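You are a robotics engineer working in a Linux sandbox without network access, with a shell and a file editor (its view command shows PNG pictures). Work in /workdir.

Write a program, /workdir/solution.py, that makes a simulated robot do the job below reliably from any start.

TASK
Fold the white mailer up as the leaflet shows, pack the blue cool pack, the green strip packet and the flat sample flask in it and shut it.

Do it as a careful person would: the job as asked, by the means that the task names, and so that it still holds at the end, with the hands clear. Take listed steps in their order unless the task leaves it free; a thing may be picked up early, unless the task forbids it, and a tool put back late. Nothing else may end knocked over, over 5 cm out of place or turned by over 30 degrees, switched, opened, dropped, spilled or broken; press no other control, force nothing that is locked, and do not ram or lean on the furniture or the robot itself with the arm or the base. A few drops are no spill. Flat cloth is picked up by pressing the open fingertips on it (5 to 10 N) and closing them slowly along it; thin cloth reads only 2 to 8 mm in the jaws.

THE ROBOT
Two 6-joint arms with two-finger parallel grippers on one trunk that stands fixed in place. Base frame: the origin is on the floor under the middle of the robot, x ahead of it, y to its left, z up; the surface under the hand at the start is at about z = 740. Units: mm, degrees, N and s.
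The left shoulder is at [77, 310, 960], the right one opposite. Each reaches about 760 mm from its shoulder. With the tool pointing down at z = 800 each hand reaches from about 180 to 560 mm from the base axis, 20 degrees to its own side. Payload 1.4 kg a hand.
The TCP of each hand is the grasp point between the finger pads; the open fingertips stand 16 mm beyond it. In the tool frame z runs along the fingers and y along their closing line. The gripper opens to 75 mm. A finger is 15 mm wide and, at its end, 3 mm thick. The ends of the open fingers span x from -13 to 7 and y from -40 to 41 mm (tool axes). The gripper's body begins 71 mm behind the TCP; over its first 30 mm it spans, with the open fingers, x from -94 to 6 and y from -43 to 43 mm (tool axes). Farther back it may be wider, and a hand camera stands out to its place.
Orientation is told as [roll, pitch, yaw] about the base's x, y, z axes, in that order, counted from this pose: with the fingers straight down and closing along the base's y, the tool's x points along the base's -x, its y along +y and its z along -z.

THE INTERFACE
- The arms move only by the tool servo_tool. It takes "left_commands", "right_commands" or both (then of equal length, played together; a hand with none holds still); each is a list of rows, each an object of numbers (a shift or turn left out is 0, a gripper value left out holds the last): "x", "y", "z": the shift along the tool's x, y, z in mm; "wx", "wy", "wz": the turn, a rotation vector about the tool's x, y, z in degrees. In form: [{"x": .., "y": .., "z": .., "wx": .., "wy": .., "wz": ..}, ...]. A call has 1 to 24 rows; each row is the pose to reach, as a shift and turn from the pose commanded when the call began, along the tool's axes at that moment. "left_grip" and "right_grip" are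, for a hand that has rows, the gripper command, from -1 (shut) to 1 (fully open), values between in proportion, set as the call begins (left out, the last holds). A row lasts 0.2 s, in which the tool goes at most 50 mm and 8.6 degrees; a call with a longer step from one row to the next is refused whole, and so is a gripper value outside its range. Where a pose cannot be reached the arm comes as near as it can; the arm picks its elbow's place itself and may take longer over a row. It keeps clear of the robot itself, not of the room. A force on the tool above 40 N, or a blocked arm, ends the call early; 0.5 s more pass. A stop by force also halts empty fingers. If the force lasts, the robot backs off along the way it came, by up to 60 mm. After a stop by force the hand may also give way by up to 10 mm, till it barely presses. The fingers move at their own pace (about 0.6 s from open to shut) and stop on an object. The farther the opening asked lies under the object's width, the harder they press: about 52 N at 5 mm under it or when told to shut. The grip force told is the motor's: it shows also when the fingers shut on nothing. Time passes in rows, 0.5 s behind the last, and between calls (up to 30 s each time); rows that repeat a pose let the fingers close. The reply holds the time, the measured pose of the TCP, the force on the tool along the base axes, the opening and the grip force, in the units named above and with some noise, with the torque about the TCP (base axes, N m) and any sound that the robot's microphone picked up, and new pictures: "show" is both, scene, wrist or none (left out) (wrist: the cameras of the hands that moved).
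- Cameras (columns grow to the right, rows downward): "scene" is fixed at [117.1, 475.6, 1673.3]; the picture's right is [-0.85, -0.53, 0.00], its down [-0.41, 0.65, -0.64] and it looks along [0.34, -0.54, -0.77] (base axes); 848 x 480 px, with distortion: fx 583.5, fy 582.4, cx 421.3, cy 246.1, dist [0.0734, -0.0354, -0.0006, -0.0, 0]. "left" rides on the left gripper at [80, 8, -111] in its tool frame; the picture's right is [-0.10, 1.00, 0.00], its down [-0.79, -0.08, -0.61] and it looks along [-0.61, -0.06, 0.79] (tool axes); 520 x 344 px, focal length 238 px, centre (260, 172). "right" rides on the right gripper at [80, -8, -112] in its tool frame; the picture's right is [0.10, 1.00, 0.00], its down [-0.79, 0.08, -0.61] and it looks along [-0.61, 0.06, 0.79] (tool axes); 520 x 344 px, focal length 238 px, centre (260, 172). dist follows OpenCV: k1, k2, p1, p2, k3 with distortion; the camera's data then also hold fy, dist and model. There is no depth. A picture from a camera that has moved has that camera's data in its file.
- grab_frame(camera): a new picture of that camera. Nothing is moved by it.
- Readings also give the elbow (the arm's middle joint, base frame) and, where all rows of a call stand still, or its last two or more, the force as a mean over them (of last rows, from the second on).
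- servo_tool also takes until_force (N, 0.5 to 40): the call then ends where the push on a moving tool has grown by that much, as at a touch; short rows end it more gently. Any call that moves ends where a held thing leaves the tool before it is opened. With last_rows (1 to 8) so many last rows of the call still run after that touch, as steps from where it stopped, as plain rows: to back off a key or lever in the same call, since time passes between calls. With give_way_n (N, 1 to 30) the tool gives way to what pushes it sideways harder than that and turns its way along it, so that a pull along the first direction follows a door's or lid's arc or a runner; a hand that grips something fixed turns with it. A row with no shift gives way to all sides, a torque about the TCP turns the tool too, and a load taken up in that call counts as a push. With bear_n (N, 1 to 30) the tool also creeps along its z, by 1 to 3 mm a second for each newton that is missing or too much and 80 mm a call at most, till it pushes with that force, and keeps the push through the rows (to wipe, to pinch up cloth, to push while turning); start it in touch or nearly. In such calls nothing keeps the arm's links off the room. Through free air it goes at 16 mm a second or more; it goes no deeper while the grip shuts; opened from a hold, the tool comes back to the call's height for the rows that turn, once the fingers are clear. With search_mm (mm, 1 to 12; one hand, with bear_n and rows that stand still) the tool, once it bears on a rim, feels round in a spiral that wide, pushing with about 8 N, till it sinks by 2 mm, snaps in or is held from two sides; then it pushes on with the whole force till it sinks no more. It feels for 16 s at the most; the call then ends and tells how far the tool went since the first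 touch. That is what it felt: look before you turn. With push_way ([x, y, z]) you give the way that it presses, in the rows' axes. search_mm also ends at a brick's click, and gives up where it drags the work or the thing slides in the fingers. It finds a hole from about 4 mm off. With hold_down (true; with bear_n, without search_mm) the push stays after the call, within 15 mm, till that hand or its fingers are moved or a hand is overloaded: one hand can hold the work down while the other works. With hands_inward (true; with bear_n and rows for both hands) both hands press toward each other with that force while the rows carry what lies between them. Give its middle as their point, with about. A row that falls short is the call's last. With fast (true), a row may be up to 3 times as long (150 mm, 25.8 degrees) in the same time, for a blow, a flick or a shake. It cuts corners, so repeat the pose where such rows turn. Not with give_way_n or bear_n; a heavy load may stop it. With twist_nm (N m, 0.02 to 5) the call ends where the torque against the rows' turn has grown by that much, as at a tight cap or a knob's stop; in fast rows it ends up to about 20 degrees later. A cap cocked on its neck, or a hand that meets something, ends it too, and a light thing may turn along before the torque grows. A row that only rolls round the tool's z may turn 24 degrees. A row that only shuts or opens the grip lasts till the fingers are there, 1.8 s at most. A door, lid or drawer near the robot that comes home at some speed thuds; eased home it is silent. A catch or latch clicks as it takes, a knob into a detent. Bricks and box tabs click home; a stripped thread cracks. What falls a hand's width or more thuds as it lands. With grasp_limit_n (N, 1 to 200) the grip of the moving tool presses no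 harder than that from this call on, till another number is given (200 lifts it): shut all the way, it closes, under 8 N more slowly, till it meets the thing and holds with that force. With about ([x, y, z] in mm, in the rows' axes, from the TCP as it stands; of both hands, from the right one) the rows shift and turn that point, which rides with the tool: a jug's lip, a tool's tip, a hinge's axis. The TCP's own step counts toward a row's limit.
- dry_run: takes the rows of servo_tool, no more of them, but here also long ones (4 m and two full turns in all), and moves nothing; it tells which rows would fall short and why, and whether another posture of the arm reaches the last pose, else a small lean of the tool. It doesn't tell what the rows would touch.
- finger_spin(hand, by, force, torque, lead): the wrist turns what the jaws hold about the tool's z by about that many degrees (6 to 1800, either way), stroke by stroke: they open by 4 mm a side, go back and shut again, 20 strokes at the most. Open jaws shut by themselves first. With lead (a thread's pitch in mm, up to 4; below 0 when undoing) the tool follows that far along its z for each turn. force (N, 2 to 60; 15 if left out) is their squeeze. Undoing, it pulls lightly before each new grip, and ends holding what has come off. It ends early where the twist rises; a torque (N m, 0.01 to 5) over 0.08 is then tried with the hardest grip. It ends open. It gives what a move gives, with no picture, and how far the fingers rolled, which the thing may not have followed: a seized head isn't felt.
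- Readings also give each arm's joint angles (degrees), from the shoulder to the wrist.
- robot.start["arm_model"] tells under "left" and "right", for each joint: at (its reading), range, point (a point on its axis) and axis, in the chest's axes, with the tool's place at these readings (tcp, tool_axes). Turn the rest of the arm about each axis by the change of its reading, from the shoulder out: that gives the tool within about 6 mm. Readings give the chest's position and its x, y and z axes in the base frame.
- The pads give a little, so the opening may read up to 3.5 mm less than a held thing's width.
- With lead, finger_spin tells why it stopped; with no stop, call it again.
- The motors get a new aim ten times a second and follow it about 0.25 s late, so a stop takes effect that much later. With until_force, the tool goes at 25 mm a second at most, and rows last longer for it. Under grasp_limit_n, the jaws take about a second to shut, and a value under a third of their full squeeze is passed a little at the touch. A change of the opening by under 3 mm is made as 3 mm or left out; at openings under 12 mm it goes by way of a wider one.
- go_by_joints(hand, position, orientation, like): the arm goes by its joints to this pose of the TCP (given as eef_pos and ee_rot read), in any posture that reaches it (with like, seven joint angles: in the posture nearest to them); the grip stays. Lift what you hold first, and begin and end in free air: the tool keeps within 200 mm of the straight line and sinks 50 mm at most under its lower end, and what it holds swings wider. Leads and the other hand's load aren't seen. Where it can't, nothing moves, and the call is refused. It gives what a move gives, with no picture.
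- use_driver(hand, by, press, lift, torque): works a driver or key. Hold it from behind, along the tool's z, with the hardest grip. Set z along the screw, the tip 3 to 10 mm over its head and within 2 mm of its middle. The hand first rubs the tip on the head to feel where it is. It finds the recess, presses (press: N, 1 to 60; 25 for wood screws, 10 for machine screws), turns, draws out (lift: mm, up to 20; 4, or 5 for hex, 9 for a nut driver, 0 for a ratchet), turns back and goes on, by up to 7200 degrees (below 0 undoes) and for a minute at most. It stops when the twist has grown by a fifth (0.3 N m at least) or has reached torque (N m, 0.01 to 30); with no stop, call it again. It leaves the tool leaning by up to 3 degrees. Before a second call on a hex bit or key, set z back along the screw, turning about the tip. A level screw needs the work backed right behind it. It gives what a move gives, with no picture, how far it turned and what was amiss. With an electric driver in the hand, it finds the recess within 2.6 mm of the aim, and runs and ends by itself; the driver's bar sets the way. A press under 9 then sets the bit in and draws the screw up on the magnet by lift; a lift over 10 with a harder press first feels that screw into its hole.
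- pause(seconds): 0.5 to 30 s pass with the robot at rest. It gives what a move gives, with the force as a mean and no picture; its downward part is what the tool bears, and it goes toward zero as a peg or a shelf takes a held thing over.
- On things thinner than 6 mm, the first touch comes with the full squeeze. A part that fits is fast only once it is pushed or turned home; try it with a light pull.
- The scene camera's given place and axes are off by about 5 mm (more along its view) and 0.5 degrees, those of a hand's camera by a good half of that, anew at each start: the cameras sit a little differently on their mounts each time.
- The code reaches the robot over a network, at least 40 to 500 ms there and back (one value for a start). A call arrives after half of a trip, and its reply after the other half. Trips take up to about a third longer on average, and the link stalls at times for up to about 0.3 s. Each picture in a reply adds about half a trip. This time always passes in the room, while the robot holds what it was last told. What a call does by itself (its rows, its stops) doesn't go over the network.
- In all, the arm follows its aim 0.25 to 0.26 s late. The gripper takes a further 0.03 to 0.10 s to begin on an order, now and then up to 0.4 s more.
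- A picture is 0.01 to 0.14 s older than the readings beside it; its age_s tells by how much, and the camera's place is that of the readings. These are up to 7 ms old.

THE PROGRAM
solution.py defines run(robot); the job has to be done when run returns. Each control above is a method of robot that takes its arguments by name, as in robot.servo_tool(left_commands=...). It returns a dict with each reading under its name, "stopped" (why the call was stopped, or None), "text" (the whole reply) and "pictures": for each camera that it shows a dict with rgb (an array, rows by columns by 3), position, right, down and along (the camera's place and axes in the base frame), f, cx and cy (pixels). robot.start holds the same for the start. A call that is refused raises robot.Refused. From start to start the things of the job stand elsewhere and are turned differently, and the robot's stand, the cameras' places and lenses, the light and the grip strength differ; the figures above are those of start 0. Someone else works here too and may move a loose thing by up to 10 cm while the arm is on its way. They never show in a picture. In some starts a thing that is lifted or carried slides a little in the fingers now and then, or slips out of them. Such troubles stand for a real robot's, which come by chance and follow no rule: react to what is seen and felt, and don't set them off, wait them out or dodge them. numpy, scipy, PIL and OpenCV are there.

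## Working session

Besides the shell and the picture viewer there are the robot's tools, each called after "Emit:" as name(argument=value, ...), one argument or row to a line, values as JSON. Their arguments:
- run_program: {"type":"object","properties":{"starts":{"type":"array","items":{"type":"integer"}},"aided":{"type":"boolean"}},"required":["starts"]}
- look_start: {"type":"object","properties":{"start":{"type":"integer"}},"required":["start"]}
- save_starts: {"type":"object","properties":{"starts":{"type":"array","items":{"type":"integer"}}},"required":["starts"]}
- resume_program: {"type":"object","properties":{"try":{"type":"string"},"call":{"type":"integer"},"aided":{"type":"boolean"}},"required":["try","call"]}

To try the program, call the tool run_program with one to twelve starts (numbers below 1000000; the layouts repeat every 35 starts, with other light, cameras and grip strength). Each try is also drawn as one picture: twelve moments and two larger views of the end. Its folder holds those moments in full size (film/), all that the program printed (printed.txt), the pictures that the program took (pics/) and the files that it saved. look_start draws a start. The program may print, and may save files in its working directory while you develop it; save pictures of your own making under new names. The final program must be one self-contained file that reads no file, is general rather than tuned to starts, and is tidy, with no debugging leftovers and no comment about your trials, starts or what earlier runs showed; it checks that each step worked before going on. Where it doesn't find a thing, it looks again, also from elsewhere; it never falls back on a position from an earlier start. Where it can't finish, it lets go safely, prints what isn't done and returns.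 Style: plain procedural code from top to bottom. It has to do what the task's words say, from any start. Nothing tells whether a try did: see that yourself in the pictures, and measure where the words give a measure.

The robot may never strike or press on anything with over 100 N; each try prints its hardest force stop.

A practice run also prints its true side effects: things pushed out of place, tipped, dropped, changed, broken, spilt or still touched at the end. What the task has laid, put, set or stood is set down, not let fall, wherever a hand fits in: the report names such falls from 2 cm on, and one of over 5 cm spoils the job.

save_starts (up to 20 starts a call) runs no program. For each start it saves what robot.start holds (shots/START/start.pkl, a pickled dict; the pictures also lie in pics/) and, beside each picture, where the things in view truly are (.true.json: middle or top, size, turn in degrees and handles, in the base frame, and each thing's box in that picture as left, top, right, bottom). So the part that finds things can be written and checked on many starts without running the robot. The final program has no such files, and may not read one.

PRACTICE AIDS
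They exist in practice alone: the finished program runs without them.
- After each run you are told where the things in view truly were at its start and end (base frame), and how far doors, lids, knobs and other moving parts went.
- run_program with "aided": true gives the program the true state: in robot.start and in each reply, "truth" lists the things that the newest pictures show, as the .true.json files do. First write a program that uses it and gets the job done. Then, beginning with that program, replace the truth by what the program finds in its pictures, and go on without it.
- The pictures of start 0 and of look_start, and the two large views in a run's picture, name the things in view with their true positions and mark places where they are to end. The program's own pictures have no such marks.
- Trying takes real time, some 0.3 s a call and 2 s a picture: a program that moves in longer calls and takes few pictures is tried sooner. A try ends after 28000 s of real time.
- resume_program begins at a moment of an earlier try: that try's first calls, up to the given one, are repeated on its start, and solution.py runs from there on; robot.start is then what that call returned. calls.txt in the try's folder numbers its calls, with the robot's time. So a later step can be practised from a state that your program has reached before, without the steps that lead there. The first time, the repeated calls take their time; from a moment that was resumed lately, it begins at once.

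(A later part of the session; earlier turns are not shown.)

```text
truly, parts that move: white mailer left inner wall turns from 90 (shut) to 0 (open) degrees: 0 at the start, 0 to 109.4 on the way, 94.4 at the end; white mailer left wall top turns from 90 (shut) to 0 (open) degrees: 0 at the start, -0.2 to 95.3 on the way, 84.9 at the end; white mailer left outer wall turns from 90 (shut) to 0 (open) degrees: -0 at the start, -0.1 to 91.3 on the way, 89.6 at the end; white mailer left front ear turns from 90 (shut) to 0 (open) degrees: -0 at the start, -20.9 to 172 on the way, 89.5 at the end; white mailer left back ear turns from 90 (shut) to 0 (open) degrees: 0 at the start, -8.7 to 168.6 on the way, 89.5 at the end; white mailer right outer wall turns from 90 (shut) to 0 (open) degrees: -0 at the start, -0 to 90.5 on the way, 89.6 at the end; white mailer right front ear turns from 90 (shut) to 0 (open) degrees: -0 at the start, -20.9 to 172 on the way, 89.5 at the end; white mailer right wall top turns from 90 (shut) to 0 (open) degrees: 0 at the start, 0 to 98 on the way, 84.9 at the end
The mailer is folded, packed and shut.

start 80: the program ran to its end; ended at 593 s after 414 calls; force stops 0; side effects: none; picture: runs/073_start80/film.png
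truly, at the start (base frame, mm): white mailer middle [430.0, -51.0, 741.0], turned -118.0 degrees; blue cool pack middle [491.0, 363.0, 748.0], turned 0.0 degrees; white mailer inside top [434.0, -53.0, 743.0], turned -118.0 degrees; green strip packet middle [652.0, 174.0, 748.0], turned -30.0 degrees; flat sample flask middle [389.0, -328.0, 750.0], turned -170.0 degrees; white mailer right front ear middle [300.0, -116.0, 741.0], turned to -0.0 degrees (shut 90.0, open 0.0); white mailer right outer wall middle [369.0, -165.0, 741.0], turned to -0.0 degrees (shut 90.0, open 0.0); white mailer right wall top middle [352.0, -196.0, 741.0], turned to 0.0 degrees (shut 90.0, open 0.0); white mailer front wall middle [355.0, -11.0, 741.0], turned to 0.0 degrees (shut 90.0, open 0.0); white mailer right inner wall middle [336.0, -226.0, 741.0], turned to 0.0 degrees (shut 90.0, open 0.0); white mailer right back ear middle [448.0, -195.0, 741.0], turned to 0.0 degrees (shut 90.0, open 0.0); white mailer back wall middle [506.0, -91.0, 741.0], turned to -0.0 degrees (shut 90.0, open 0.0); white mailer left front ear middle [412.0, 94.0, 741.0], turned to -0.0 degrees (shut 90.0, open 0.0); white mailer right lid wing middle [528.0, -228.0, 741.0], turned to 0.0 degrees (shut 90.0, open 0.0); white mailer left outer wall middle [491.0, 64.0, 741.0], turned to -0.0 degrees (shut 90.0, open 0.0); white mailer lid middle [580.0, -131.0, 741.0], turned to -0.0 degrees (shut 90.0, open 0.0)
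truly, at the end (base frame, mm): white mailer right wall top middle [381.0, -82.0, 805.0], turned to 84.9 degrees (shut 90.0, open 0.0); white mailer left wall top middle [372.0, 108.0, 805.0], turned to 83.4 degrees (shut 90.0, open 0.0); white mailer right lid wing middle [381.0, -72.0, 779.0], turned to 93.8 degrees (shut 90.0, open 0.0); white mailer right outer wall middle [381.0, -85.0, 773.0], turned to 89.6 degrees (shut 90.0, open 0.0); white mailer left lid wing middle [373.0, 98.0, 779.0], turned to 94.7 degrees (shut 90.0, open 0.0); white mailer right inner wall middle [381.0, -78.0, 774.0], turned to 94.4 degrees (shut 90.0, open 0.0); white mailer left outer wall middle [372.0, 112.0, 773.0], turned to 89.6 degrees (shut 90.0, open 0.0); white mailer left inner wall middle [372.0, 105.0, 774.0], turned to 95.9 degrees (shut 90.0, open 0.0); white mailer lid middle [376.0, 13.0, 802.0], turned to 91.3 degrees (shut 90.0, open 0.0); white mailer front wall middle [322.0, 11.0, 773.0], turned to 89.2 degrees (shut 90.0, open 0.0); white mailer tuck flap middle [325.0, 11.0, 772.0], turned to 88.2 degrees (shut 90.0, open 0.0); white mailer back wall middle [429.0, 16.0, 773.0], turned to 91.2 degrees (shut 90.0, open 0.0)
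truly, parts that move: white mailer right front ear turns from 90 (shut) to 0 (open) degrees: -0 at the start, -22.1 to 172 on the way, 89.5 at the end; white mailer right outer wall turns from 90 (shut) to 0 (open) degrees: -0 at the start, -0 to 90.4 on the way, 89.6 at the end; white mailer right wall top turns from 90 (shut) to 0 (open) degrees: 0 at the start, -0.1 to 97.9 on the way, 84.9 at the end; white mailer front wall turns from 90 (shut) to 0 (open) degrees: 0 at the start, 0 to 146 on the way, 89.2 at the end; white mailer right inner wall turns from 90 (shut) to 0 (open) degrees: 0 at the start, 0 to 110.7 on the way, 94.4 at the end; white mailer right back ear turns from 90 (shut) to 0 (open) degrees: 0 at the start, -1.1 to 172 on the way, 89.5 at the end; white mailer back wall turns from 90 (shut) to 0 (open) degrees: -0 at the start, -0.2 to 141.2 on the way, 91.2 at the end; white mailer left front ear turns from 90 (shut) to 0 (open) degrees: -0 at the start, -22.1 to 172 on the way, 89.5 at the end
The mailer is folded, packed and shut.

start 87: the program ran to its end; ended at 663 s after 392 calls; force stops 0; side effects: none; picture: runs/073_start87/film.png
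truly, at the start (base frame, mm): white mailer middle [425.0, 38.0, 741.0], turned -82.0 degrees; blue cool pack middle [463.0, 330.0, 748.0], turned -112.0 degrees; white mailer inside top [429.0, 38.0, 743.0], turned -82.0 degrees; green strip packet middle [657.0, 262.0, 748.0], turned -84.0 degrees; flat sample flask middle [520.0, -272.0, 750.0], turned -148.0 degrees; white mailer right front ear middle [359.0, -92.0, 741.0], turned to -0.0 degrees (shut 90.0, open 0.0); white mailer left inner wall middle [396.0, 235.0, 741.0], turned to 0.0 degrees (shut 90.0, open 0.0); white mailer left wall top middle [401.0, 201.0, 741.0], turned to 0.0 degrees (shut 90.0, open 0.0); white mailer left outer wall middle [406.0, 166.0, 741.0], turned to -0.0 degrees (shut 90.0, open 0.0); white mailer left front ear middle [325.0, 143.0, 741.0], turned to -0.0 degrees (shut 90.0, open 0.0); white mailer right outer wall middle [444.0, -91.0, 741.0], turned to -0.0 degrees (shut 90.0, open 0.0); white mailer front wall middle [341.0, 25.0, 741.0], turned to 0.0 degrees (shut 90.0, open 0.0); white mailer right wall top middle [449.0, -126.0, 741.0], turned to 0.0 degrees (shut 90.0, open 0.0); white mailer right inner wall middle [454.0, -159.0, 741.0], turned to 0.0 degrees (shut 90.0, open 0.0); white mailer left back ear middle [491.0, 167.0, 741.0], turned to 0.0 degrees (shut 90.0, open 0.0); white mailer right back ear middle [526.0, -68.0, 741.0], turned to 0.0 degrees (shut 90.0, open 0.0)
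truly, at the end (base frame, mm): white mailer left wall top middle [390.0, 92.0, 805.0], turned to 84.8 degrees (shut 90.0, open 0.0); white mailer right wall top middle [398.0, -98.0, 805.0], turned to 85.0 degrees (shut 90.0, open 0.0); white mailer left lid wing middle [392.0, 82.0, 779.0], turned to 95.5 degrees (shut 90.0, open 0.0); white mailer left outer wall middle [390.0, 95.0, 773.0], turned to 89.6 degrees (shut 90.0, open 0.0); white mailer left inner wall middle [390.0, 88.0, 774.0], turned to 94.5 degrees (shut 90.0, open 0.0); white mailer right lid wing middle [398.0, -88.0, 779.0], turned to 95.5 degrees (shut 90.0, open 0.0); white mailer right outer wall middle [398.0, -102.0, 773.0], turned to 89.6 degrees (shut 90.0, open 0.0); white mailer right inner wall middle [397.0, -95.0, 774.0], turned to 94.3 degrees (shut 90.0, open 0.0); white mailer lid middle [394.0, -3.0, 802.0], turned to 91.3 degrees (shut 90.0, open 0.0); white mailer front wall middle [340.0, -5.0, 773.0], turned to 89.2 degrees (shut 90.0, open 0.0); white mailer tuck flap middle [343.0, -5.0, 772.0], turned to 88.2 degrees (shut 90.0, open 0.0); white mailer back wall middle [447.0, -1.0, 773.0], turned to 91.2 degrees (shut 90.0, open 0.0)
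truly, parts that move: white mailer right front ear turns from 90 (shut) to 0 (open) degrees: -0 at the start, -20.5 to 172 on the way, 89.5 at the end; white mailer left inner wall turns from 90 (shut) to 0 (open) degrees: 0 at the start, 0 to 110.5 on the way, 94.5 at the end; white mailer left wall top turns from 90 (shut) to 0 (open) degrees: 0 at the start, -0.2 to 97.5 on the way, 84.8 at the end; white mailer left outer wall turns from 90 (shut) to 0 (open) degrees: -0 at the start, -0 to 91.2 on the way, 89.6 at the end; white mailer left front ear turns from 90 (shut) to 0 (open) degrees: -0 at the start, -20.5 to 172 on the way, 89.5 at the end; white mailer right outer wall turns from 90 (shut) to 0 (open) degrees: -0 at the start, -0 to 90.5 on the way, 89.6 at the end; white mailer front wall turns from 90 (shut) to 0 (open) degrees: 0 at the start, 0 to 145.4 on the way, 89.2 at the end; white mailer right wall top turns from 90 (shut) to 0 (open) degrees: 0 at the start, 0 to 98.8 on the way, 85 at the end
The mailer is folded, packed and shut.

start 93: the program ran to its end; ended at 594 s after 415 calls; force stops 0; side effects: none; picture: runs/073_start93/film.png
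truly, at the start (base frame, mm): white mailer middle [534.0, 11.0, 741.0], turned 61.0 degrees; blue cool pack middle [399.0, 300.0, 748.0], turned 146.0 degrees; white mailer inside top [530.0, 13.0, 743.0], turned 61.0 degrees; green strip packet middle [539.0, 259.0, 748.0], turned -172.0 degrees; flat sample flask middle [454.0, -451.0, 750.0], turned -26.0 degrees; white mailer tuck flap middle [316.0, 133.0, 741.0], turned to -0.0 degrees (shut 90.0, open 0.0); white mailer lid middle [386.0, 94.0, 741.0], turned to -0.0 degrees (shut 90.0, open 0.0); white mailer left lid wing middle [332.0, -2.0, 741.0], turned to 0.0 degrees (shut 90.0, open 0.0); white mailer right lid wing middle [440.0, 190.0, 741.0], turned to 0.0 degrees (shut 90.0, open 0.0); white mailer back wall middle [459.0, 53.0, 741.0], turned to -0.0 degrees (shut 90.0, open 0.0); white mailer left back ear middle [403.0, -51.0, 741.0], turned to 0.0 degrees (shut 90.0, open 0.0); white mailer right back ear middle [518.0, 156.0, 741.0], turned to 0.0 degrees (shut 90.0, open 0.0); white mailer left inner wall middle [437.0, -162.0, 741.0], turned to 0.0 degrees (shut 90.0, open 0.0); white mailer left wall top middle [453.0, -133.0, 741.0], turned to 0.0 degrees (shut 90.0, open 0.0); white mailer left outer wall middle [470.0, -102.0, 741.0], turned to -0.0 degrees (shut 90.0, open 0.0); white mailer right outer wall middle [597.0, 125.0, 741.0], turned to -0.0 degrees (shut 90.0, open 0.0)
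truly, at the end (base frame, mm): white mailer left wall top middle [396.0, 99.0, 805.0], turned to 84.1 degrees (shut 90.0, open 0.0); white mailer right wall top middle [398.0, -92.0, 805.0], turned to 85.2 degrees (shut 90.0, open 0.0); white mailer left lid wing middle [397.0, 89.0, 779.0], turned to 94.8 degrees (shut 90.0, open 0.0); white mailer left outer wall middle [396.0, 102.0, 773.0], turned to 89.6 degrees (shut 90.0, open 0.0); white mailer left inner wall middle [396.0, 95.0, 774.0], turned to 95.2 degrees (shut 90.0, open 0.0); white mailer right lid wing middle [399.0, -81.0, 779.0], turned to 95.1 degrees (shut 90.0, open 0.0); white mailer right outer wall middle [399.0, -95.0, 773.0], turned to 89.6 degrees (shut 90.0, open 0.0); white mailer right inner wall middle [398.0, -88.0, 774.0], turned to 94.1 degrees (shut 90.0, open 0.0); white mailer lid middle [398.0, 4.0, 802.0], turned to 91.4 degrees (shut 90.0, open 0.0); white mailer front wall middle [343.0, 3.0, 773.0], turned to 89.2 degrees (shut 90.0, open 0.0); white mailer tuck flap middle [346.0, 3.0, 772.0], turned to 88.2 degrees (shut 90.0, open 0.0); white mailer back wall middle [451.0, 4.0, 773.0], turned to 91.1 degrees (shut 90.0, open 0.0)
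truly, parts that move: white mailer tuck flap turns from 90 (shut) to 0 (open) degrees: -0 at the start, -2.6 to 117.2 on the way, 88.2 at the end; white mailer lid turns from 90 (shut) to 0 (open) degrees: -0 at the start, -6.8 to 91.4 on the way, 91.4 at the end; white mailer left lid wing turns from 90 (shut) to 0 (open) degrees: 0 at the start, -1.2 to 172 on the way, 94.8 at the end; white mailer right lid wing turns from 90 (shut) to 0 (open) degrees: 0 at the start, 0 to 172 on the way, 95.1 at the end; white mailer back wall turns from 90 (shut) to 0 (open) degrees: -0 at the start, -0.3 to 140.8 on the way, 91.1 at the end; white mailer left back ear turns from 90 (shut) to 0 (open) degrees: 0 at the start, -9.6 to 171.3 on the way, 89.5 at the end; white mailer right back ear turns from 90 (shut) to 0 (open) degrees: 0 at the start, -1 to 172 on the way, 89.5 at the end; white mailer left inner wall turns from 90 (shut) to 0 (open) degrees: 0 at the start, 0 to 109.3 on the way, 95.2 at the end
Could not lay the cool pack aside: stopped in row 6 (left hand): the held thing left the tool; the commanded pose is now the measured one
The mailer is folded, packed and shut.

start 94: the program ran to its end; ended at 661 s after 398 calls; force stops 0; side effects: none; picture: runs/073_start94/film.png
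truly, at the start (base frame, mm): white mailer middle [311.0, 34.0, 741.0], turned -89.0 degrees; blue cool pack middle [307.0, 365.0, 748.0], turned 22.0 degrees; white mailer inside top [315.0, 34.0, 743.0], turned -89.0 degrees; green strip packet middle [428.0, 276.0, 748.0], turned 46.0 degrees; flat sample flask middle [335.0, -309.0, 750.0], turned 4.0 degrees; white mailer left wall top middle [307.0, 198.0, 741.0], turned to 0.0 degrees (shut 90.0, open 0.0); white mailer left inner wall middle [306.0, 233.0, 741.0], turned to 0.0 degrees (shut 90.0, open 0.0); white mailer left outer wall middle [308.0, 164.0, 741.0], turned to -0.0 degrees (shut 90.0, open 0.0); white mailer right front ear middle [230.0, -87.0, 741.0], turned to -0.0 degrees (shut 90.0, open 0.0); white mailer right outer wall middle [314.0, -96.0, 741.0], turned to -0.0 degrees (shut 90.0, open 0.0); white mailer left back ear middle [392.0, 154.0, 741.0], turned to 0.0 degrees (shut 90.0, open 0.0); white mailer front wall middle [226.0, 31.0, 741.0], turned to 0.0 degrees (shut 90.0, open 0.0); white mailer right wall top middle [315.0, -131.0, 741.0], turned to 0.0 degrees (shut 90.0, open 0.0); white mailer left front ear middle [224.0, 150.0, 741.0], turned to -0.0 degrees (shut 90.0, open 0.0); white mailer right inner wall middle [316.0, -166.0, 741.0], turned to 0.0 degrees (shut 90.0, open 0.0); white mailer right back ear middle [398.0, -83.0, 741.0], turned to 0.0 degrees (shut 90.0, open 0.0)
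truly, at the end (base frame, mm): white mailer left wall top middle [366.0, 102.0, 805.0], turned to 85.2 degrees (shut 90.0, open 0.0); white mailer right wall top middle [385.0, -88.0, 805.0], turned to 85.5 degrees (shut 90.0, open 0.0); white mailer left lid wing middle [368.0, 92.0, 779.0], turned to 95.1 degrees (shut 90.0, open 0.0); white mailer left outer wall middle [365.0, 105.0, 773.0], turned to 89.6 degrees (shut 90.0, open 0.0); white mailer left inner wall middle [366.0, 98.0, 774.0], turned to 94.1 degrees (shut 90.0, open 0.0); white mailer right lid wing middle [385.0, -77.0, 779.0], turned to 94.4 degrees (shut 90.0, open 0.0); white mailer right outer wall middle [385.0, -91.0, 773.0], turned to 89.6 degrees (shut 90.0, open 0.0); white mailer right inner wall middle [384.0, -84.0, 774.0], turned to 93.9 degrees (shut 90.0, open 0.0); white mailer lid middle [375.0, 7.0, 802.0], turned to 91.4 degrees (shut 90.0, open 0.0); white mailer front wall middle [321.0, 2.0, 773.0], turned to 89.2 degrees (shut 90.0, open 0.0); white mailer tuck flap middle [324.0, 2.0, 772.0], turned to 88.2 degrees (shut 90.0, open 0.0); white mailer back wall middle [428.0, 13.0, 773.0], turned to 91.2 degrees (shut 90.0, open 0.0)
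truly, parts that move: white mailer left wall top turns from 90 (shut) to 0 (open) degrees: 0 at the start, -0.1 to 98.3 on the way, 85.2 at the end; white mailer left inner wall turns from 90 (shut) to 0 (open) degrees: 0 at the start, 0 to 108.2 on the way, 94.1 at the end; white mailer left outer wall turns from 90 (shut) to 0 (open) degrees: -0 at the start, -0 to 90.5 on the way, 89.6 at the end; white mailer right front ear turns from 90 (shut) to 0 (open) degrees: -0 at the start, -22.9 to 172 on the way, 89.5 at the end; white mailer right outer wall turns from 90 (shut) to 0 (open) degrees: -0 at the start, -0 to 90.4 on the way, 89.6 at the end; white mailer left back ear turns from 90 (shut) to 0 (open) degrees: 0 at the start, -10.6 to 169.1 on the way, 89.6 at the end; white mailer front wall turns from 90 (shut) to 0 (open) degrees: 0 at the start, 0 to 146.3 on the way, 89.2 at the end; white mailer right wall top turns from 90 (shut) to 0 (open) degrees: 0 at the start, -0.1 to 98 on the way, 85.5 at the end
The mailer is folded, packed and shut.

start 99: the program ran to its end; ended at 594 s after 412 calls; force stops 0; side effects: none; picture: runs/073_start99/film.png
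truly, at the start (base frame, mm): white mailer middle [412.0, 99.0, 741.0], turned -87.0 degrees; blue cool pack middle [550.0, 395.0, 748.0], turned -17.0 degrees; white mailer inside top [416.0, 99.0, 743.0], turned -87.0 degrees; green strip packet middle [656.0, 318.0, 748.0], turned -178.0 degrees; flat sample flask middle [646.0, -191.0, 750.0], turned 110.0 degrees; white mailer left front ear middle [322.0, 213.0, 741.0], turned to -0.0 degrees (shut 90.0, open 0.0); white mailer right front ear middle [334.0, -24.0, 741.0], turned to -0.0 degrees (shut 90.0, open 0.0); white mailer left wall top middle [403.0, 264.0, 741.0], turned to 0.0 degrees (shut 90.0, open 0.0); white mailer left inner wall middle [401.0, 298.0, 741.0], turned to 0.0 degrees (shut 90.0, open 0.0); white mailer left outer wall middle [405.0, 229.0, 741.0], turned to -0.0 degrees (shut 90.0, open 0.0); white mailer right wall top middle [421.0, -65.0, 741.0], turned to 0.0 degrees (shut 90.0, open 0.0); white mailer right outer wall middle [419.0, -31.0, 741.0], turned to -0.0 degrees (shut 90.0, open 0.0); white mailer right inner wall middle [423.0, -100.0, 741.0], turned to 0.0 degrees (shut 90.0, open 0.0); white mailer front wall middle [327.0, 95.0, 741.0], turned to -0.0 degrees (shut 90.0, open 0.0); white mailer left back ear middle [490.0, 222.0, 741.0], turned to 0.0 degrees (shut 90.0, open 0.0); white mailer right back ear middle [502.0, -15.0, 741.0], turned to 0.0 degrees (shut 90.0, open 0.0)
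truly, at the end (base frame, mm): white mailer left wall top middle [399.0, 103.0, 805.0], turned to 83.3 degrees (shut 90.0, open 0.0); white mailer right wall top middle [411.0, -87.0, 805.0], turned to 85.2 degrees (shut 90.0, open 0.0); white mailer left lid wing middle [400.0, 93.0, 779.0], turned to 94.7 degrees (shut 90.0, open 0.0); white mailer right lid wing middle [411.0, -77.0, 779.0], turned to 93.8 degrees (shut 90.0, open 0.0); white mailer right outer wall middle [411.0, -90.0, 773.0], turned to 89.6 degrees (shut 90.0, open 0.0); white mailer left outer wall middle [398.0, 106.0, 773.0], turned to 89.6 degrees (shut 90.0, open 0.0); white mailer left inner wall middle [399.0, 99.0, 774.0], turned to 96.0 degrees (shut 90.0, open 0.0); white mailer right inner wall middle [411.0, -83.0, 774.0], turned to 94.1 degrees (shut 90.0, open 0.0); white mailer lid middle [405.0, 8.0, 802.0], turned to 91.3 degrees (shut 90.0, open 0.0); white mailer front wall middle [350.0, 5.0, 773.0], turned to 89.2 degrees (shut 90.0, open 0.0); white mailer tuck flap middle [353.0, 5.0, 772.0], turned to 88.2 degrees (shut 90.0, open 0.0); white mailer back wall middle [458.0, 12.0, 773.0], turned to 91.2 degrees (shut 90.0, open 0.0)
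truly, parts that move: white mailer left front ear turns from 90 (shut) to 0 (open) degrees: -0 at the start, -20.1 to 172 on the way, 89.5 at the end; white mailer right front ear turns from 90 (shut) to 0 (open) degrees: -0 at the start, -20.1 to 172 on the way, 89.5 at the end; white mailer left wall top turns from 90 (shut) to 0 (open) degrees: 0 at the start, -0.1 to 97.5 on the way, 83.3 at the end; white mailer left inner wall turns from 90 (shut) to 0 (open) degrees: 0 at the start, 0 to 110.9 on the way, 96 at the end; white mailer left outer wall turns from 90 (shut) to 0 (open) degrees: -0 at the start, -0 to 91 on the way, 89.6 at the end; white mailer right wall top turns from 90 (shut) to 0 (open) degrees: 0 at the start, -0.2 to 98.9 on the way, 85.2 at the end; white mailer right outer wall turns from 90 (shut) to 0 (open) degrees: -0 at the start, -0 to 90.5 on the way, 89.6 at the end; white mailer right inner wall turns from 90 (shut) to 0 (open) degrees: 0 at the start, 0 to 110.1 on the way, 94.1 at the end
The mailer is folded, packed and shut.

start 103: the program ran to its end; ended at 102 s after 69 calls; force stops 0; side effects: none; picture: runs/073_start103/film.png
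truly, at the start (base frame, mm): white mailer middle [326.0, 113.0, 741.0], turned -108.0 degrees; blue cool pack middle [261.0, 358.0, 748.0], turned 136.0 degrees; white mailer inside top [330.0, 111.0, 743.0], turned -108.0 degrees; green strip packet middle [494.0, 306.0, 748.0], turned 57.0 degrees; flat sample flask middle [412.0, -165.0, 750.0], turned 56.0 degrees; white mailer right outer wall middle [285.0, -11.0, 741.0], turned to -0.0 degrees (shut 90.0, open 0.0); white mailer right wall top middle [274.0, -44.0, 741.0], turned to 0.0 degrees (shut 90.0, open 0.0); white mailer right inner wall middle [263.0, -76.0, 741.0], turned to 0.0 degrees (shut 90.0, open 0.0); white mailer right front ear middle [209.0, 26.0, 741.0], turned to -0.0 degrees (shut 90.0, open 0.0); white mailer right back ear middle [368.0, -26.0, 741.0], turned to 0.0 degrees (shut 90.0, open 0.0); white mailer front wall middle [245.0, 139.0, 741.0], turned to 0.0 degrees (shut 90.0, open 0.0); white mailer left front ear middle [283.0, 252.0, 741.0], turned to -0.0 degrees (shut 90.0, open 0.0); white mailer back wall middle [407.0, 86.0, 741.0], turned to -0.0 degrees (shut 90.0, open 0.0); white mailer right lid wing middle [452.0, -45.0, 741.0], turned to 0.0 degrees (shut 90.0, open 0.0); white mailer left wall top middle [377.0, 269.0, 741.0], turned to 0.0 degrees (shut 90.0, open 0.0); white mailer left outer wall middle [366.0, 236.0, 741.0], turned to -0.0 degrees (shut 90.0, open 0.0)
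truly, at the end (base frame, mm): white mailer middle [326.0, 113.0, 741.0], turned -108.0 degrees; blue cool pack middle [261.0, 358.0, 748.0], turned 136.0 degrees; white mailer inside top [330.0, 111.0, 743.0], turned -108.0 degrees; green strip packet middle [494.0, 306.0, 748.0], turned 57.0 degrees; flat sample flask middle [412.0, -165.0, 750.0], turned 56.0 degrees; white mailer back wall middle [407.0, 86.0, 741.0], turned to -0.0 degrees (shut 90.0, open 0.0); white mailer left outer wall middle [366.0, 236.0, 741.0], turned to -0.0 degrees (shut 90.0, open 0.0); white mailer front wall middle [245.0, 139.0, 741.0], turned to 0.0 degrees (shut 90.0, open 0.0); white mailer right inner wall middle [263.0, -76.0, 741.0], turned to 0.0 degrees (shut 90.0, open 0.0); white mailer left back ear middle [443.0, 199.0, 741.0], turned to 0.0 degrees (shut 90.0, open 0.0); white mailer right back ear middle [368.0, -26.0, 741.0], turned to 0.0 degrees (shut 90.0, open 0.0); white mailer right wall top middle [274.0, -44.0, 741.0], turned to 0.0 degrees (shut 90.0, open 0.0); white mailer left front ear middle [283.0, 252.0, 741.0], turned to -0.0 degrees (shut 90.0, open 0.0); white mailer left wall top middle [377.0, 269.0, 741.0], turned to 0.0 degrees (shut 90.0, open 0.0); white mailer right outer wall middle [285.0, -11.0, 741.0], turned to -0.0 degrees (shut 90.0, open 0.0); white mailer right lid wing middle [452.0, -45.0, 741.0], turned to 0.0 degrees (shut 90.0, open 0.0)
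truly, parts that move: white mailer right outer wall turns from 90 (shut) to 0 (open) degrees: -0 at the start, -0 to -0 on the way, -0 at the end; white mailer right wall top turns from 90 (shut) to 0 (open) degrees: 0 at the start, 0 to 0 on the way, 0 at the end; white mailer right inner wall turns from 90 (shut) to 0 (open) degrees: 0 at the start, 0 to 0 on the way, 0 at the end; white mailer right front ear turns from 90 (shut) to 0 (open) degrees: -0 at the start, -0 to -0 on the way, -0 at the end; white mailer right back ear turns from 90 (shut) to 0 (open) degrees: 0 at the start, 0 to 0 on the way, 0 at the end; white mailer front wall turns from 90 (shut) to 0 (open) degrees: 0 at the start, 0 to 0 on the way, 0 at the end; white mailer left front ear turns from 90 (shut) to 0 (open) degrees: -0 at the start, -0 to -0 on the way, -0 at the end; white mailer back wall turns from 90 (shut) to 0 (open) degrees: -0 at the start, -0 to -0 on the way, -0 at the end
Could not lay the cool pack aside: row 9 is out of reach
Could not lay the cool pack aside: row 8 is out of reach
Could not lay the cool pack aside: row 8 is out of reach
Could not lay the cool pack aside: row 8 is out of reach
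Not done: lay the cool pack aside; lay the strip packet aside; lay the flask aside; slide the blank into place; raise the front wall; crease the front wall; raise the back wall; crease the back wall; fold the right back ear; fold the left front ear; fold the right front ear; fold the left back ear; roll the left side wall; roll the right side wall; turn the box for packing; pack the cool pack; pack the strip packet; pack the flask; fold the right wing; fold the left wing; tuck the flap in; press the lid shut

start 127: the program ran to its end; ended at 644 s after 440 calls; force stops 0; side effects: none; picture: runs/073_start127/film.png
truly, at the start (base frame, mm): white mailer middle [511.0, 34.0, 741.0], turned 151.0 degrees; blue cool pack middle [467.0, 399.0, 748.0], turned 70.0 degrees; white mailer inside top [509.0, 30.0, 743.0], turned 151.0 degrees; green strip packet middle [549.0, 344.0, 748.0], turned -100.0 degrees; flat sample flask middle [399.0, -317.0, 750.0], turned -169.0 degrees; white mailer right lid wing middle [333.0, -62.0, 741.0], turned to 0.0 degrees (shut 90.0, open 0.0); white mailer right inner wall middle [336.0, 129.0, 741.0], turned to 0.0 degrees (shut 90.0, open 0.0); white mailer right back ear middle [366.0, 17.0, 741.0], turned to 0.0 degrees (shut 90.0, open 0.0); white mailer right wall top middle [366.0, 113.0, 741.0], turned to 0.0 degrees (shut 90.0, open 0.0); white mailer right outer wall middle [397.0, 96.0, 741.0], turned to -0.0 degrees (shut 90.0, open 0.0); white mailer lid middle [430.0, -115.0, 741.0], turned to -0.0 degrees (shut 90.0, open 0.0); white mailer tuck flap middle [391.0, -185.0, 741.0], turned to -0.0 degrees (shut 90.0, open 0.0); white mailer right front ear middle [447.0, 165.0, 741.0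], turned to -0.0 degrees (shut 90.0, open 0.0); white mailer back wall middle [470.0, -41.0, 741.0], turned to -0.0 degrees (shut 90.0, open 0.0); white mailer left lid wing middle [527.0, -168.0, 741.0], turned to 0.0 degrees (shut 90.0, open 0.0); white mailer front wall middle [552.0, 109.0, 741.0], turned to 0.0 degrees (shut 90.0, open 0.0)
truly, at the end (base frame, mm): white mailer left wall top middle [393.0, 111.0, 804.0], turned to 92.8 degrees (shut 90.0, open 0.0); white mailer right wall top middle [402.0, -80.0, 805.0], turned to 83.3 degrees (shut 90.0, open 0.0); white mailer left lid wing middle [395.0, 101.0, 779.0], turned to 94.2 degrees (shut 90.0, open 0.0); white mailer left outer wall middle [393.0, 114.0, 773.0], turned to 89.6 degrees (shut 90.0, open 0.0); white mailer right lid wing middle [403.0, -70.0, 779.0], turned to 92.8 degrees (shut 90.0, open 0.0); white mailer left inner wall middle [393.0, 107.0, 773.0], turned to 86.5 degrees (shut 90.0, open 0.0); white mailer right outer wall middle [403.0, -83.0, 773.0], turned to 89.6 degrees (shut 90.0, open 0.0); white mailer right inner wall middle [402.0, -76.0, 774.0], turned to 96.0 degrees (shut 90.0, open 0.0); white mailer lid middle [398.0, 16.0, 802.0], turned to 91.4 degrees (shut 90.0, open 0.0); white mailer front wall middle [343.0, 13.0, 773.0], turned to 89.2 degrees (shut 90.0, open 0.0); white mailer tuck flap middle [346.0, 13.0, 772.0], turned to 88.2 degrees (shut 90.0, open 0.0); white mailer back wall middle [451.0, 18.0, 773.0], turned to 91.2 degrees (shut 90.0, open 0.0)
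truly, parts that move: white mailer right lid wing turns from 90 (shut) to 0 (open) degrees: 0 at the start, 0 to 172 on the way, 92.8 at the end; white mailer right inner wall turns from 90 (shut) to 0 (open) degrees: 0 at the start, 0 to 109.5 on the way, 96 at the end; white mailer right back ear turns from 90 (shut) to 0 (open) degrees: 0 at the start, -1.1 to 172 on the way, 89.5 at the end; white mailer right wall top turns from 90 (shut) to 0 (open) degrees: 0 at the start, -0.1 to 98.7 on the way, 83.3 at the end; white mailer right outer wall turns from 90 (shut) to 0 (open) degrees: -0 at the start, -0.1 to 90.4 on the way, 89.6 at the end; white mailer lid turns from 90 (shut) to 0 (open) degrees: -0 at the start, -8.5 to 91.4 on the way, 91.4 at the end; white mailer tuck flap turns from 90 (shut) to 0 (open) degrees: -0 at the start, -1.4 to 118.2 on the way, 88.2 at the end; white mailer right front ear turns from 90 (shut) to 0 (open) degrees: -0 at the start, -21.1 to 172 on the way, 89.5 at the end
The mailer is folded, packed and shut.

start 131: the program ran to its end; ended at 650 s after 421 calls; force stops 0; side effects: none; picture: runs/073_start131/film.png
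truly, at the start (base frame, mm): white mailer middle [311.0, -5.0, 741.0], turned 144.0 degrees; blue cool pack middle [285.0, 477.0, 748.0], turned 79.0 degrees; white mailer inside top [309.0, -8.0, 743.0], turned 144.0 degrees; green strip packet middle [481.0, 416.0, 748.0], turned -172.0 degrees; flat sample flask middle [396.0, -304.0, 750.0], turned -10.0 degrees; white mailer back wall middle [261.0, -74.0, 741.0], turned to -0.0 degrees (shut 90.0, open 0.0); white mailer right back ear middle [166.0, -3.0, 741.0], turned to 0.0 degrees (shut 90.0, open 0.0); white mailer right outer wall middle [206.0, 71.0, 741.0], turned to -0.0 degrees (shut 90.0, open 0.0); white mailer front wall middle [362.0, 64.0, 741.0], turned to 0.0 degrees (shut 90.0, open 0.0); white mailer lid middle [212.0, -142.0, 741.0], turned to -0.0 degrees (shut 90.0, open 0.0); white mailer right wall top middle [178.0, 92.0, 741.0], turned to -0.0 degrees (shut 90.0, open 0.0); white mailer right front ear middle [265.0, 133.0, 741.0], turned to -0.0 degrees (shut 90.0, open 0.0); white mailer left back ear middle [358.0, -143.0, 741.0], turned to 0.0 degrees (shut 90.0, open 0.0); white mailer left outer wall middle [416.0, -82.0, 741.0], turned to -0.0 degrees (shut 90.0, open 0.0); white mailer right inner wall middle [150.0, 112.0, 741.0], turned to -0.0 degrees (shut 90.0, open 0.0); white mailer left front ear middle [457.0, -7.0, 741.0], turned to -0.0 degrees (shut 90.0, open 0.0)
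truly, at the end (base frame, mm): white mailer left wall top middle [379.0, 104.0, 804.0], turned to 92.4 degrees (shut 90.0, open 0.0); white mailer right wall top middle [391.0, -86.0, 805.0], turned to 80.8 degrees (shut 90.0, open 0.0); white mailer left lid wing middle [381.0, 94.0, 779.0], turned to 95.2 degrees (shut 90.0, open 0.0); white mailer left outer wall middle [379.0, 107.0, 773.0], turned to 89.6 degrees (shut 90.0, open 0.0); white mailer left inner wall middle [379.0, 100.0, 773.0], turned to 86.9 degrees (shut 90.0, open 0.0); white mailer right lid wing middle [391.0, -76.0, 779.0], turned to 95.1 degrees (shut 90.0, open 0.0); white mailer right outer wall middle [391.0, -90.0, 773.0], turned to 89.6 degrees (shut 90.0, open 0.0); white mailer right inner wall middle [390.0, -82.0, 775.0], turned to 98.5 degrees (shut 90.0, open 0.0); white mailer lid middle [385.0, 9.0, 802.0], turned to 91.4 degrees (shut 90.0, open 0.0); white mailer front wall middle [331.0, 6.0, 773.0], turned to 89.2 degrees (shut 90.0, open 0.0); white mailer tuck flap middle [334.0, 6.0, 772.0], turned to 88.2 degrees (shut 90.0, open 0.0); white mailer back wall middle [438.0, 12.0, 773.0], turned to 91.2 degrees (shut 90.0, open 0.0); leaflet middle [770.0, 102.0, 873.0], turned -78.0 degrees
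truly, parts that move: white mailer back wall turns from 90 (shut) to 0 (open) degrees: -0 at the start, -0.3 to 141.1 on the way, 91.2 at the end; white mailer right back ear turns from 90 (shut) to 0 (open) degrees: 0 at the start, -1.1 to 172 on the way, 89.5 at the end; white mailer right outer wall turns from 90 (shut) to 0 (open) degrees: -0 at the start, -0 to 90.4 on the way, 89.6 at the end; white mailer front wall turns from 90 (shut) to 0 (open) degrees: 0 at the start, 0 to 146 on the way, 89.2 at the end; white mailer lid turns from 90 (shut) to 0 (open) degrees: -0 at the start, -6.5 to 91.4 on the way, 91.4 at the end; white mailer right wall top turns from 90 (shut) to 0 (open) degrees: -0 at the start, -0.1 to 98.8 on the way, 80.8 at the end; white mailer right front ear turns from 90 (shut) to 0 (open) degrees: -0 at the start, -22.1 to 172 on the way, 89.5 at the end; white mailer left back ear turns from 90 (shut) to 0 (open) degrees: 0 at the start, -10.3 to 170.6 on the way, 89.9 at the end
The mailer is folded, packed and shut.

start 137: the program ran to its end; ended at 557 s after 396 calls; force stops 0; side effects: none; picture: runs/073_start137/film.png
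truly, at the start (base frame, mm): white mailer middle [366.0, -64.0, 741.0], turned -49.0 degrees; blue cool pack middle [511.0, 259.0, 748.0], turned 53.0 degrees; white mailer inside top [369.0, -61.0, 743.0], turned -49.0 degrees; green strip packet middle [377.0, 331.0, 748.0], turned 178.0 degrees; flat sample flask middle [344.0, -275.0, 750.0], turned -24.0 degrees; white mailer front wall middle [302.0, -120.0, 741.0], turned to 0.0 degrees (shut 90.0, open 0.0); white mailer right front ear middle [382.0, -208.0, 741.0], turned to -0.0 degrees (shut 90.0, open 0.0); white mailer left front ear middle [224.0, -30.0, 741.0], turned to -0.0 degrees (shut 90.0, open 0.0); white mailer right outer wall middle [452.0, -161.0, 741.0], turned to -0.0 degrees (shut 90.0, open 0.0); white mailer left outer wall middle [280.0, 34.0, 741.0], turned to -0.0 degrees (shut 90.0, open 0.0); white mailer back wall middle [430.0, -7.0, 741.0], turned to -0.0 degrees (shut 90.0, open 0.0); white mailer right wall top middle [475.0, -187.0, 741.0], turned to 0.0 degrees (shut 90.0, open 0.0); white mailer left wall top middle [257.0, 60.0, 741.0], turned to -0.0 degrees (shut 90.0, open 0.0); white mailer right back ear middle [508.0, -97.0, 741.0], turned to 0.0 degrees (shut 90.0, open 0.0); white mailer right inner wall middle [498.0, -213.0, 741.0], turned to 0.0 degrees (shut 90.0, open 0.0); white mailer left back ear middle [350.0, 81.0, 741.0], turned to 0.0 degrees (shut 90.0, open 0.0)
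truly, at the end (base frame, mm): white mailer left wall top middle [394.0, 98.0, 805.0], turned to 89.8 degrees (shut 90.0, open 0.0); white mailer right wall top middle [394.0, -92.0, 805.0], turned to 85.2 degrees (shut 90.0, open 0.0); white mailer left lid wing middle [395.0, 88.0, 779.0], turned to 95.0 degrees (shut 90.0, open 0.0); white mailer left outer wall middle [394.0, 102.0, 773.0], turned to 89.6 degrees (shut 90.0, open 0.0); white mailer right lid wing middle [396.0, -82.0, 779.0], turned to 93.8 degrees (shut 90.0, open 0.0); white mailer left inner wall middle [394.0, 95.0, 774.0], turned to 89.5 degrees (shut 90.0, open 0.0); white mailer right outer wall middle [394.0, -95.0, 773.0], turned to 89.6 degrees (shut 90.0, open 0.0); white mailer right inner wall middle [394.0, -88.0, 774.0], turned to 94.1 degrees (shut 90.0, open 0.0); white mailer lid middle [394.0, 3.0, 802.0], turned to 91.4 degrees (shut 90.0, open 0.0); white mailer front wall middle [340.0, 3.0, 773.0], turned to 89.2 degrees (shut 90.0, open 0.0); white mailer tuck flap middle [343.0, 3.0, 772.0], turned to 88.2 degrees (shut 90.0, open 0.0); white mailer back wall middle [447.0, 3.0, 773.0], turned to 91.1 degrees (shut 90.0, open 0.0)
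truly, parts that move: white mailer front wall turns from 90 (shut) to 0 (open) degrees: 0 at the start, 0 to 144.8 on the way, 89.2 at the end; white mailer right front ear turns from 90 (shut) to 0 (open) degrees: -0 at the start, -19 to 172 on the way, 89.5 at the end; white mailer left front ear turns from 90 (shut) to 0 (open) degrees: -0 at the start, -19 to 172 on the way, 89.5 at the end; white mailer right outer wall turns from 90 (shut) to 0 (open) degrees: -0 at the start, -0 to 90.4 on the way, 89.6 at the end; white mailer left outer wall turns from 90 (shut) to 0 (open) degrees: -0 at the start, -0 to 91 on the way, 89.6 at the end; white mailer back wall turns from 90 (shut) to 0 (open) degrees: -0 at the start, -0.3 to 141 on the way, 91.1 at the end; white mailer right wall top turns from 90 (shut) to 0 (open) degrees: 0 at the start, -0.1 to 98.9 on the way, 85.2 at the end; white mailer left wall top turns from 90 (shut) to 0 (open) degrees: -0 at the start, -0 to 97.8 on the way, 89.8 at the end
The mailer is folded, packed and shut.
```

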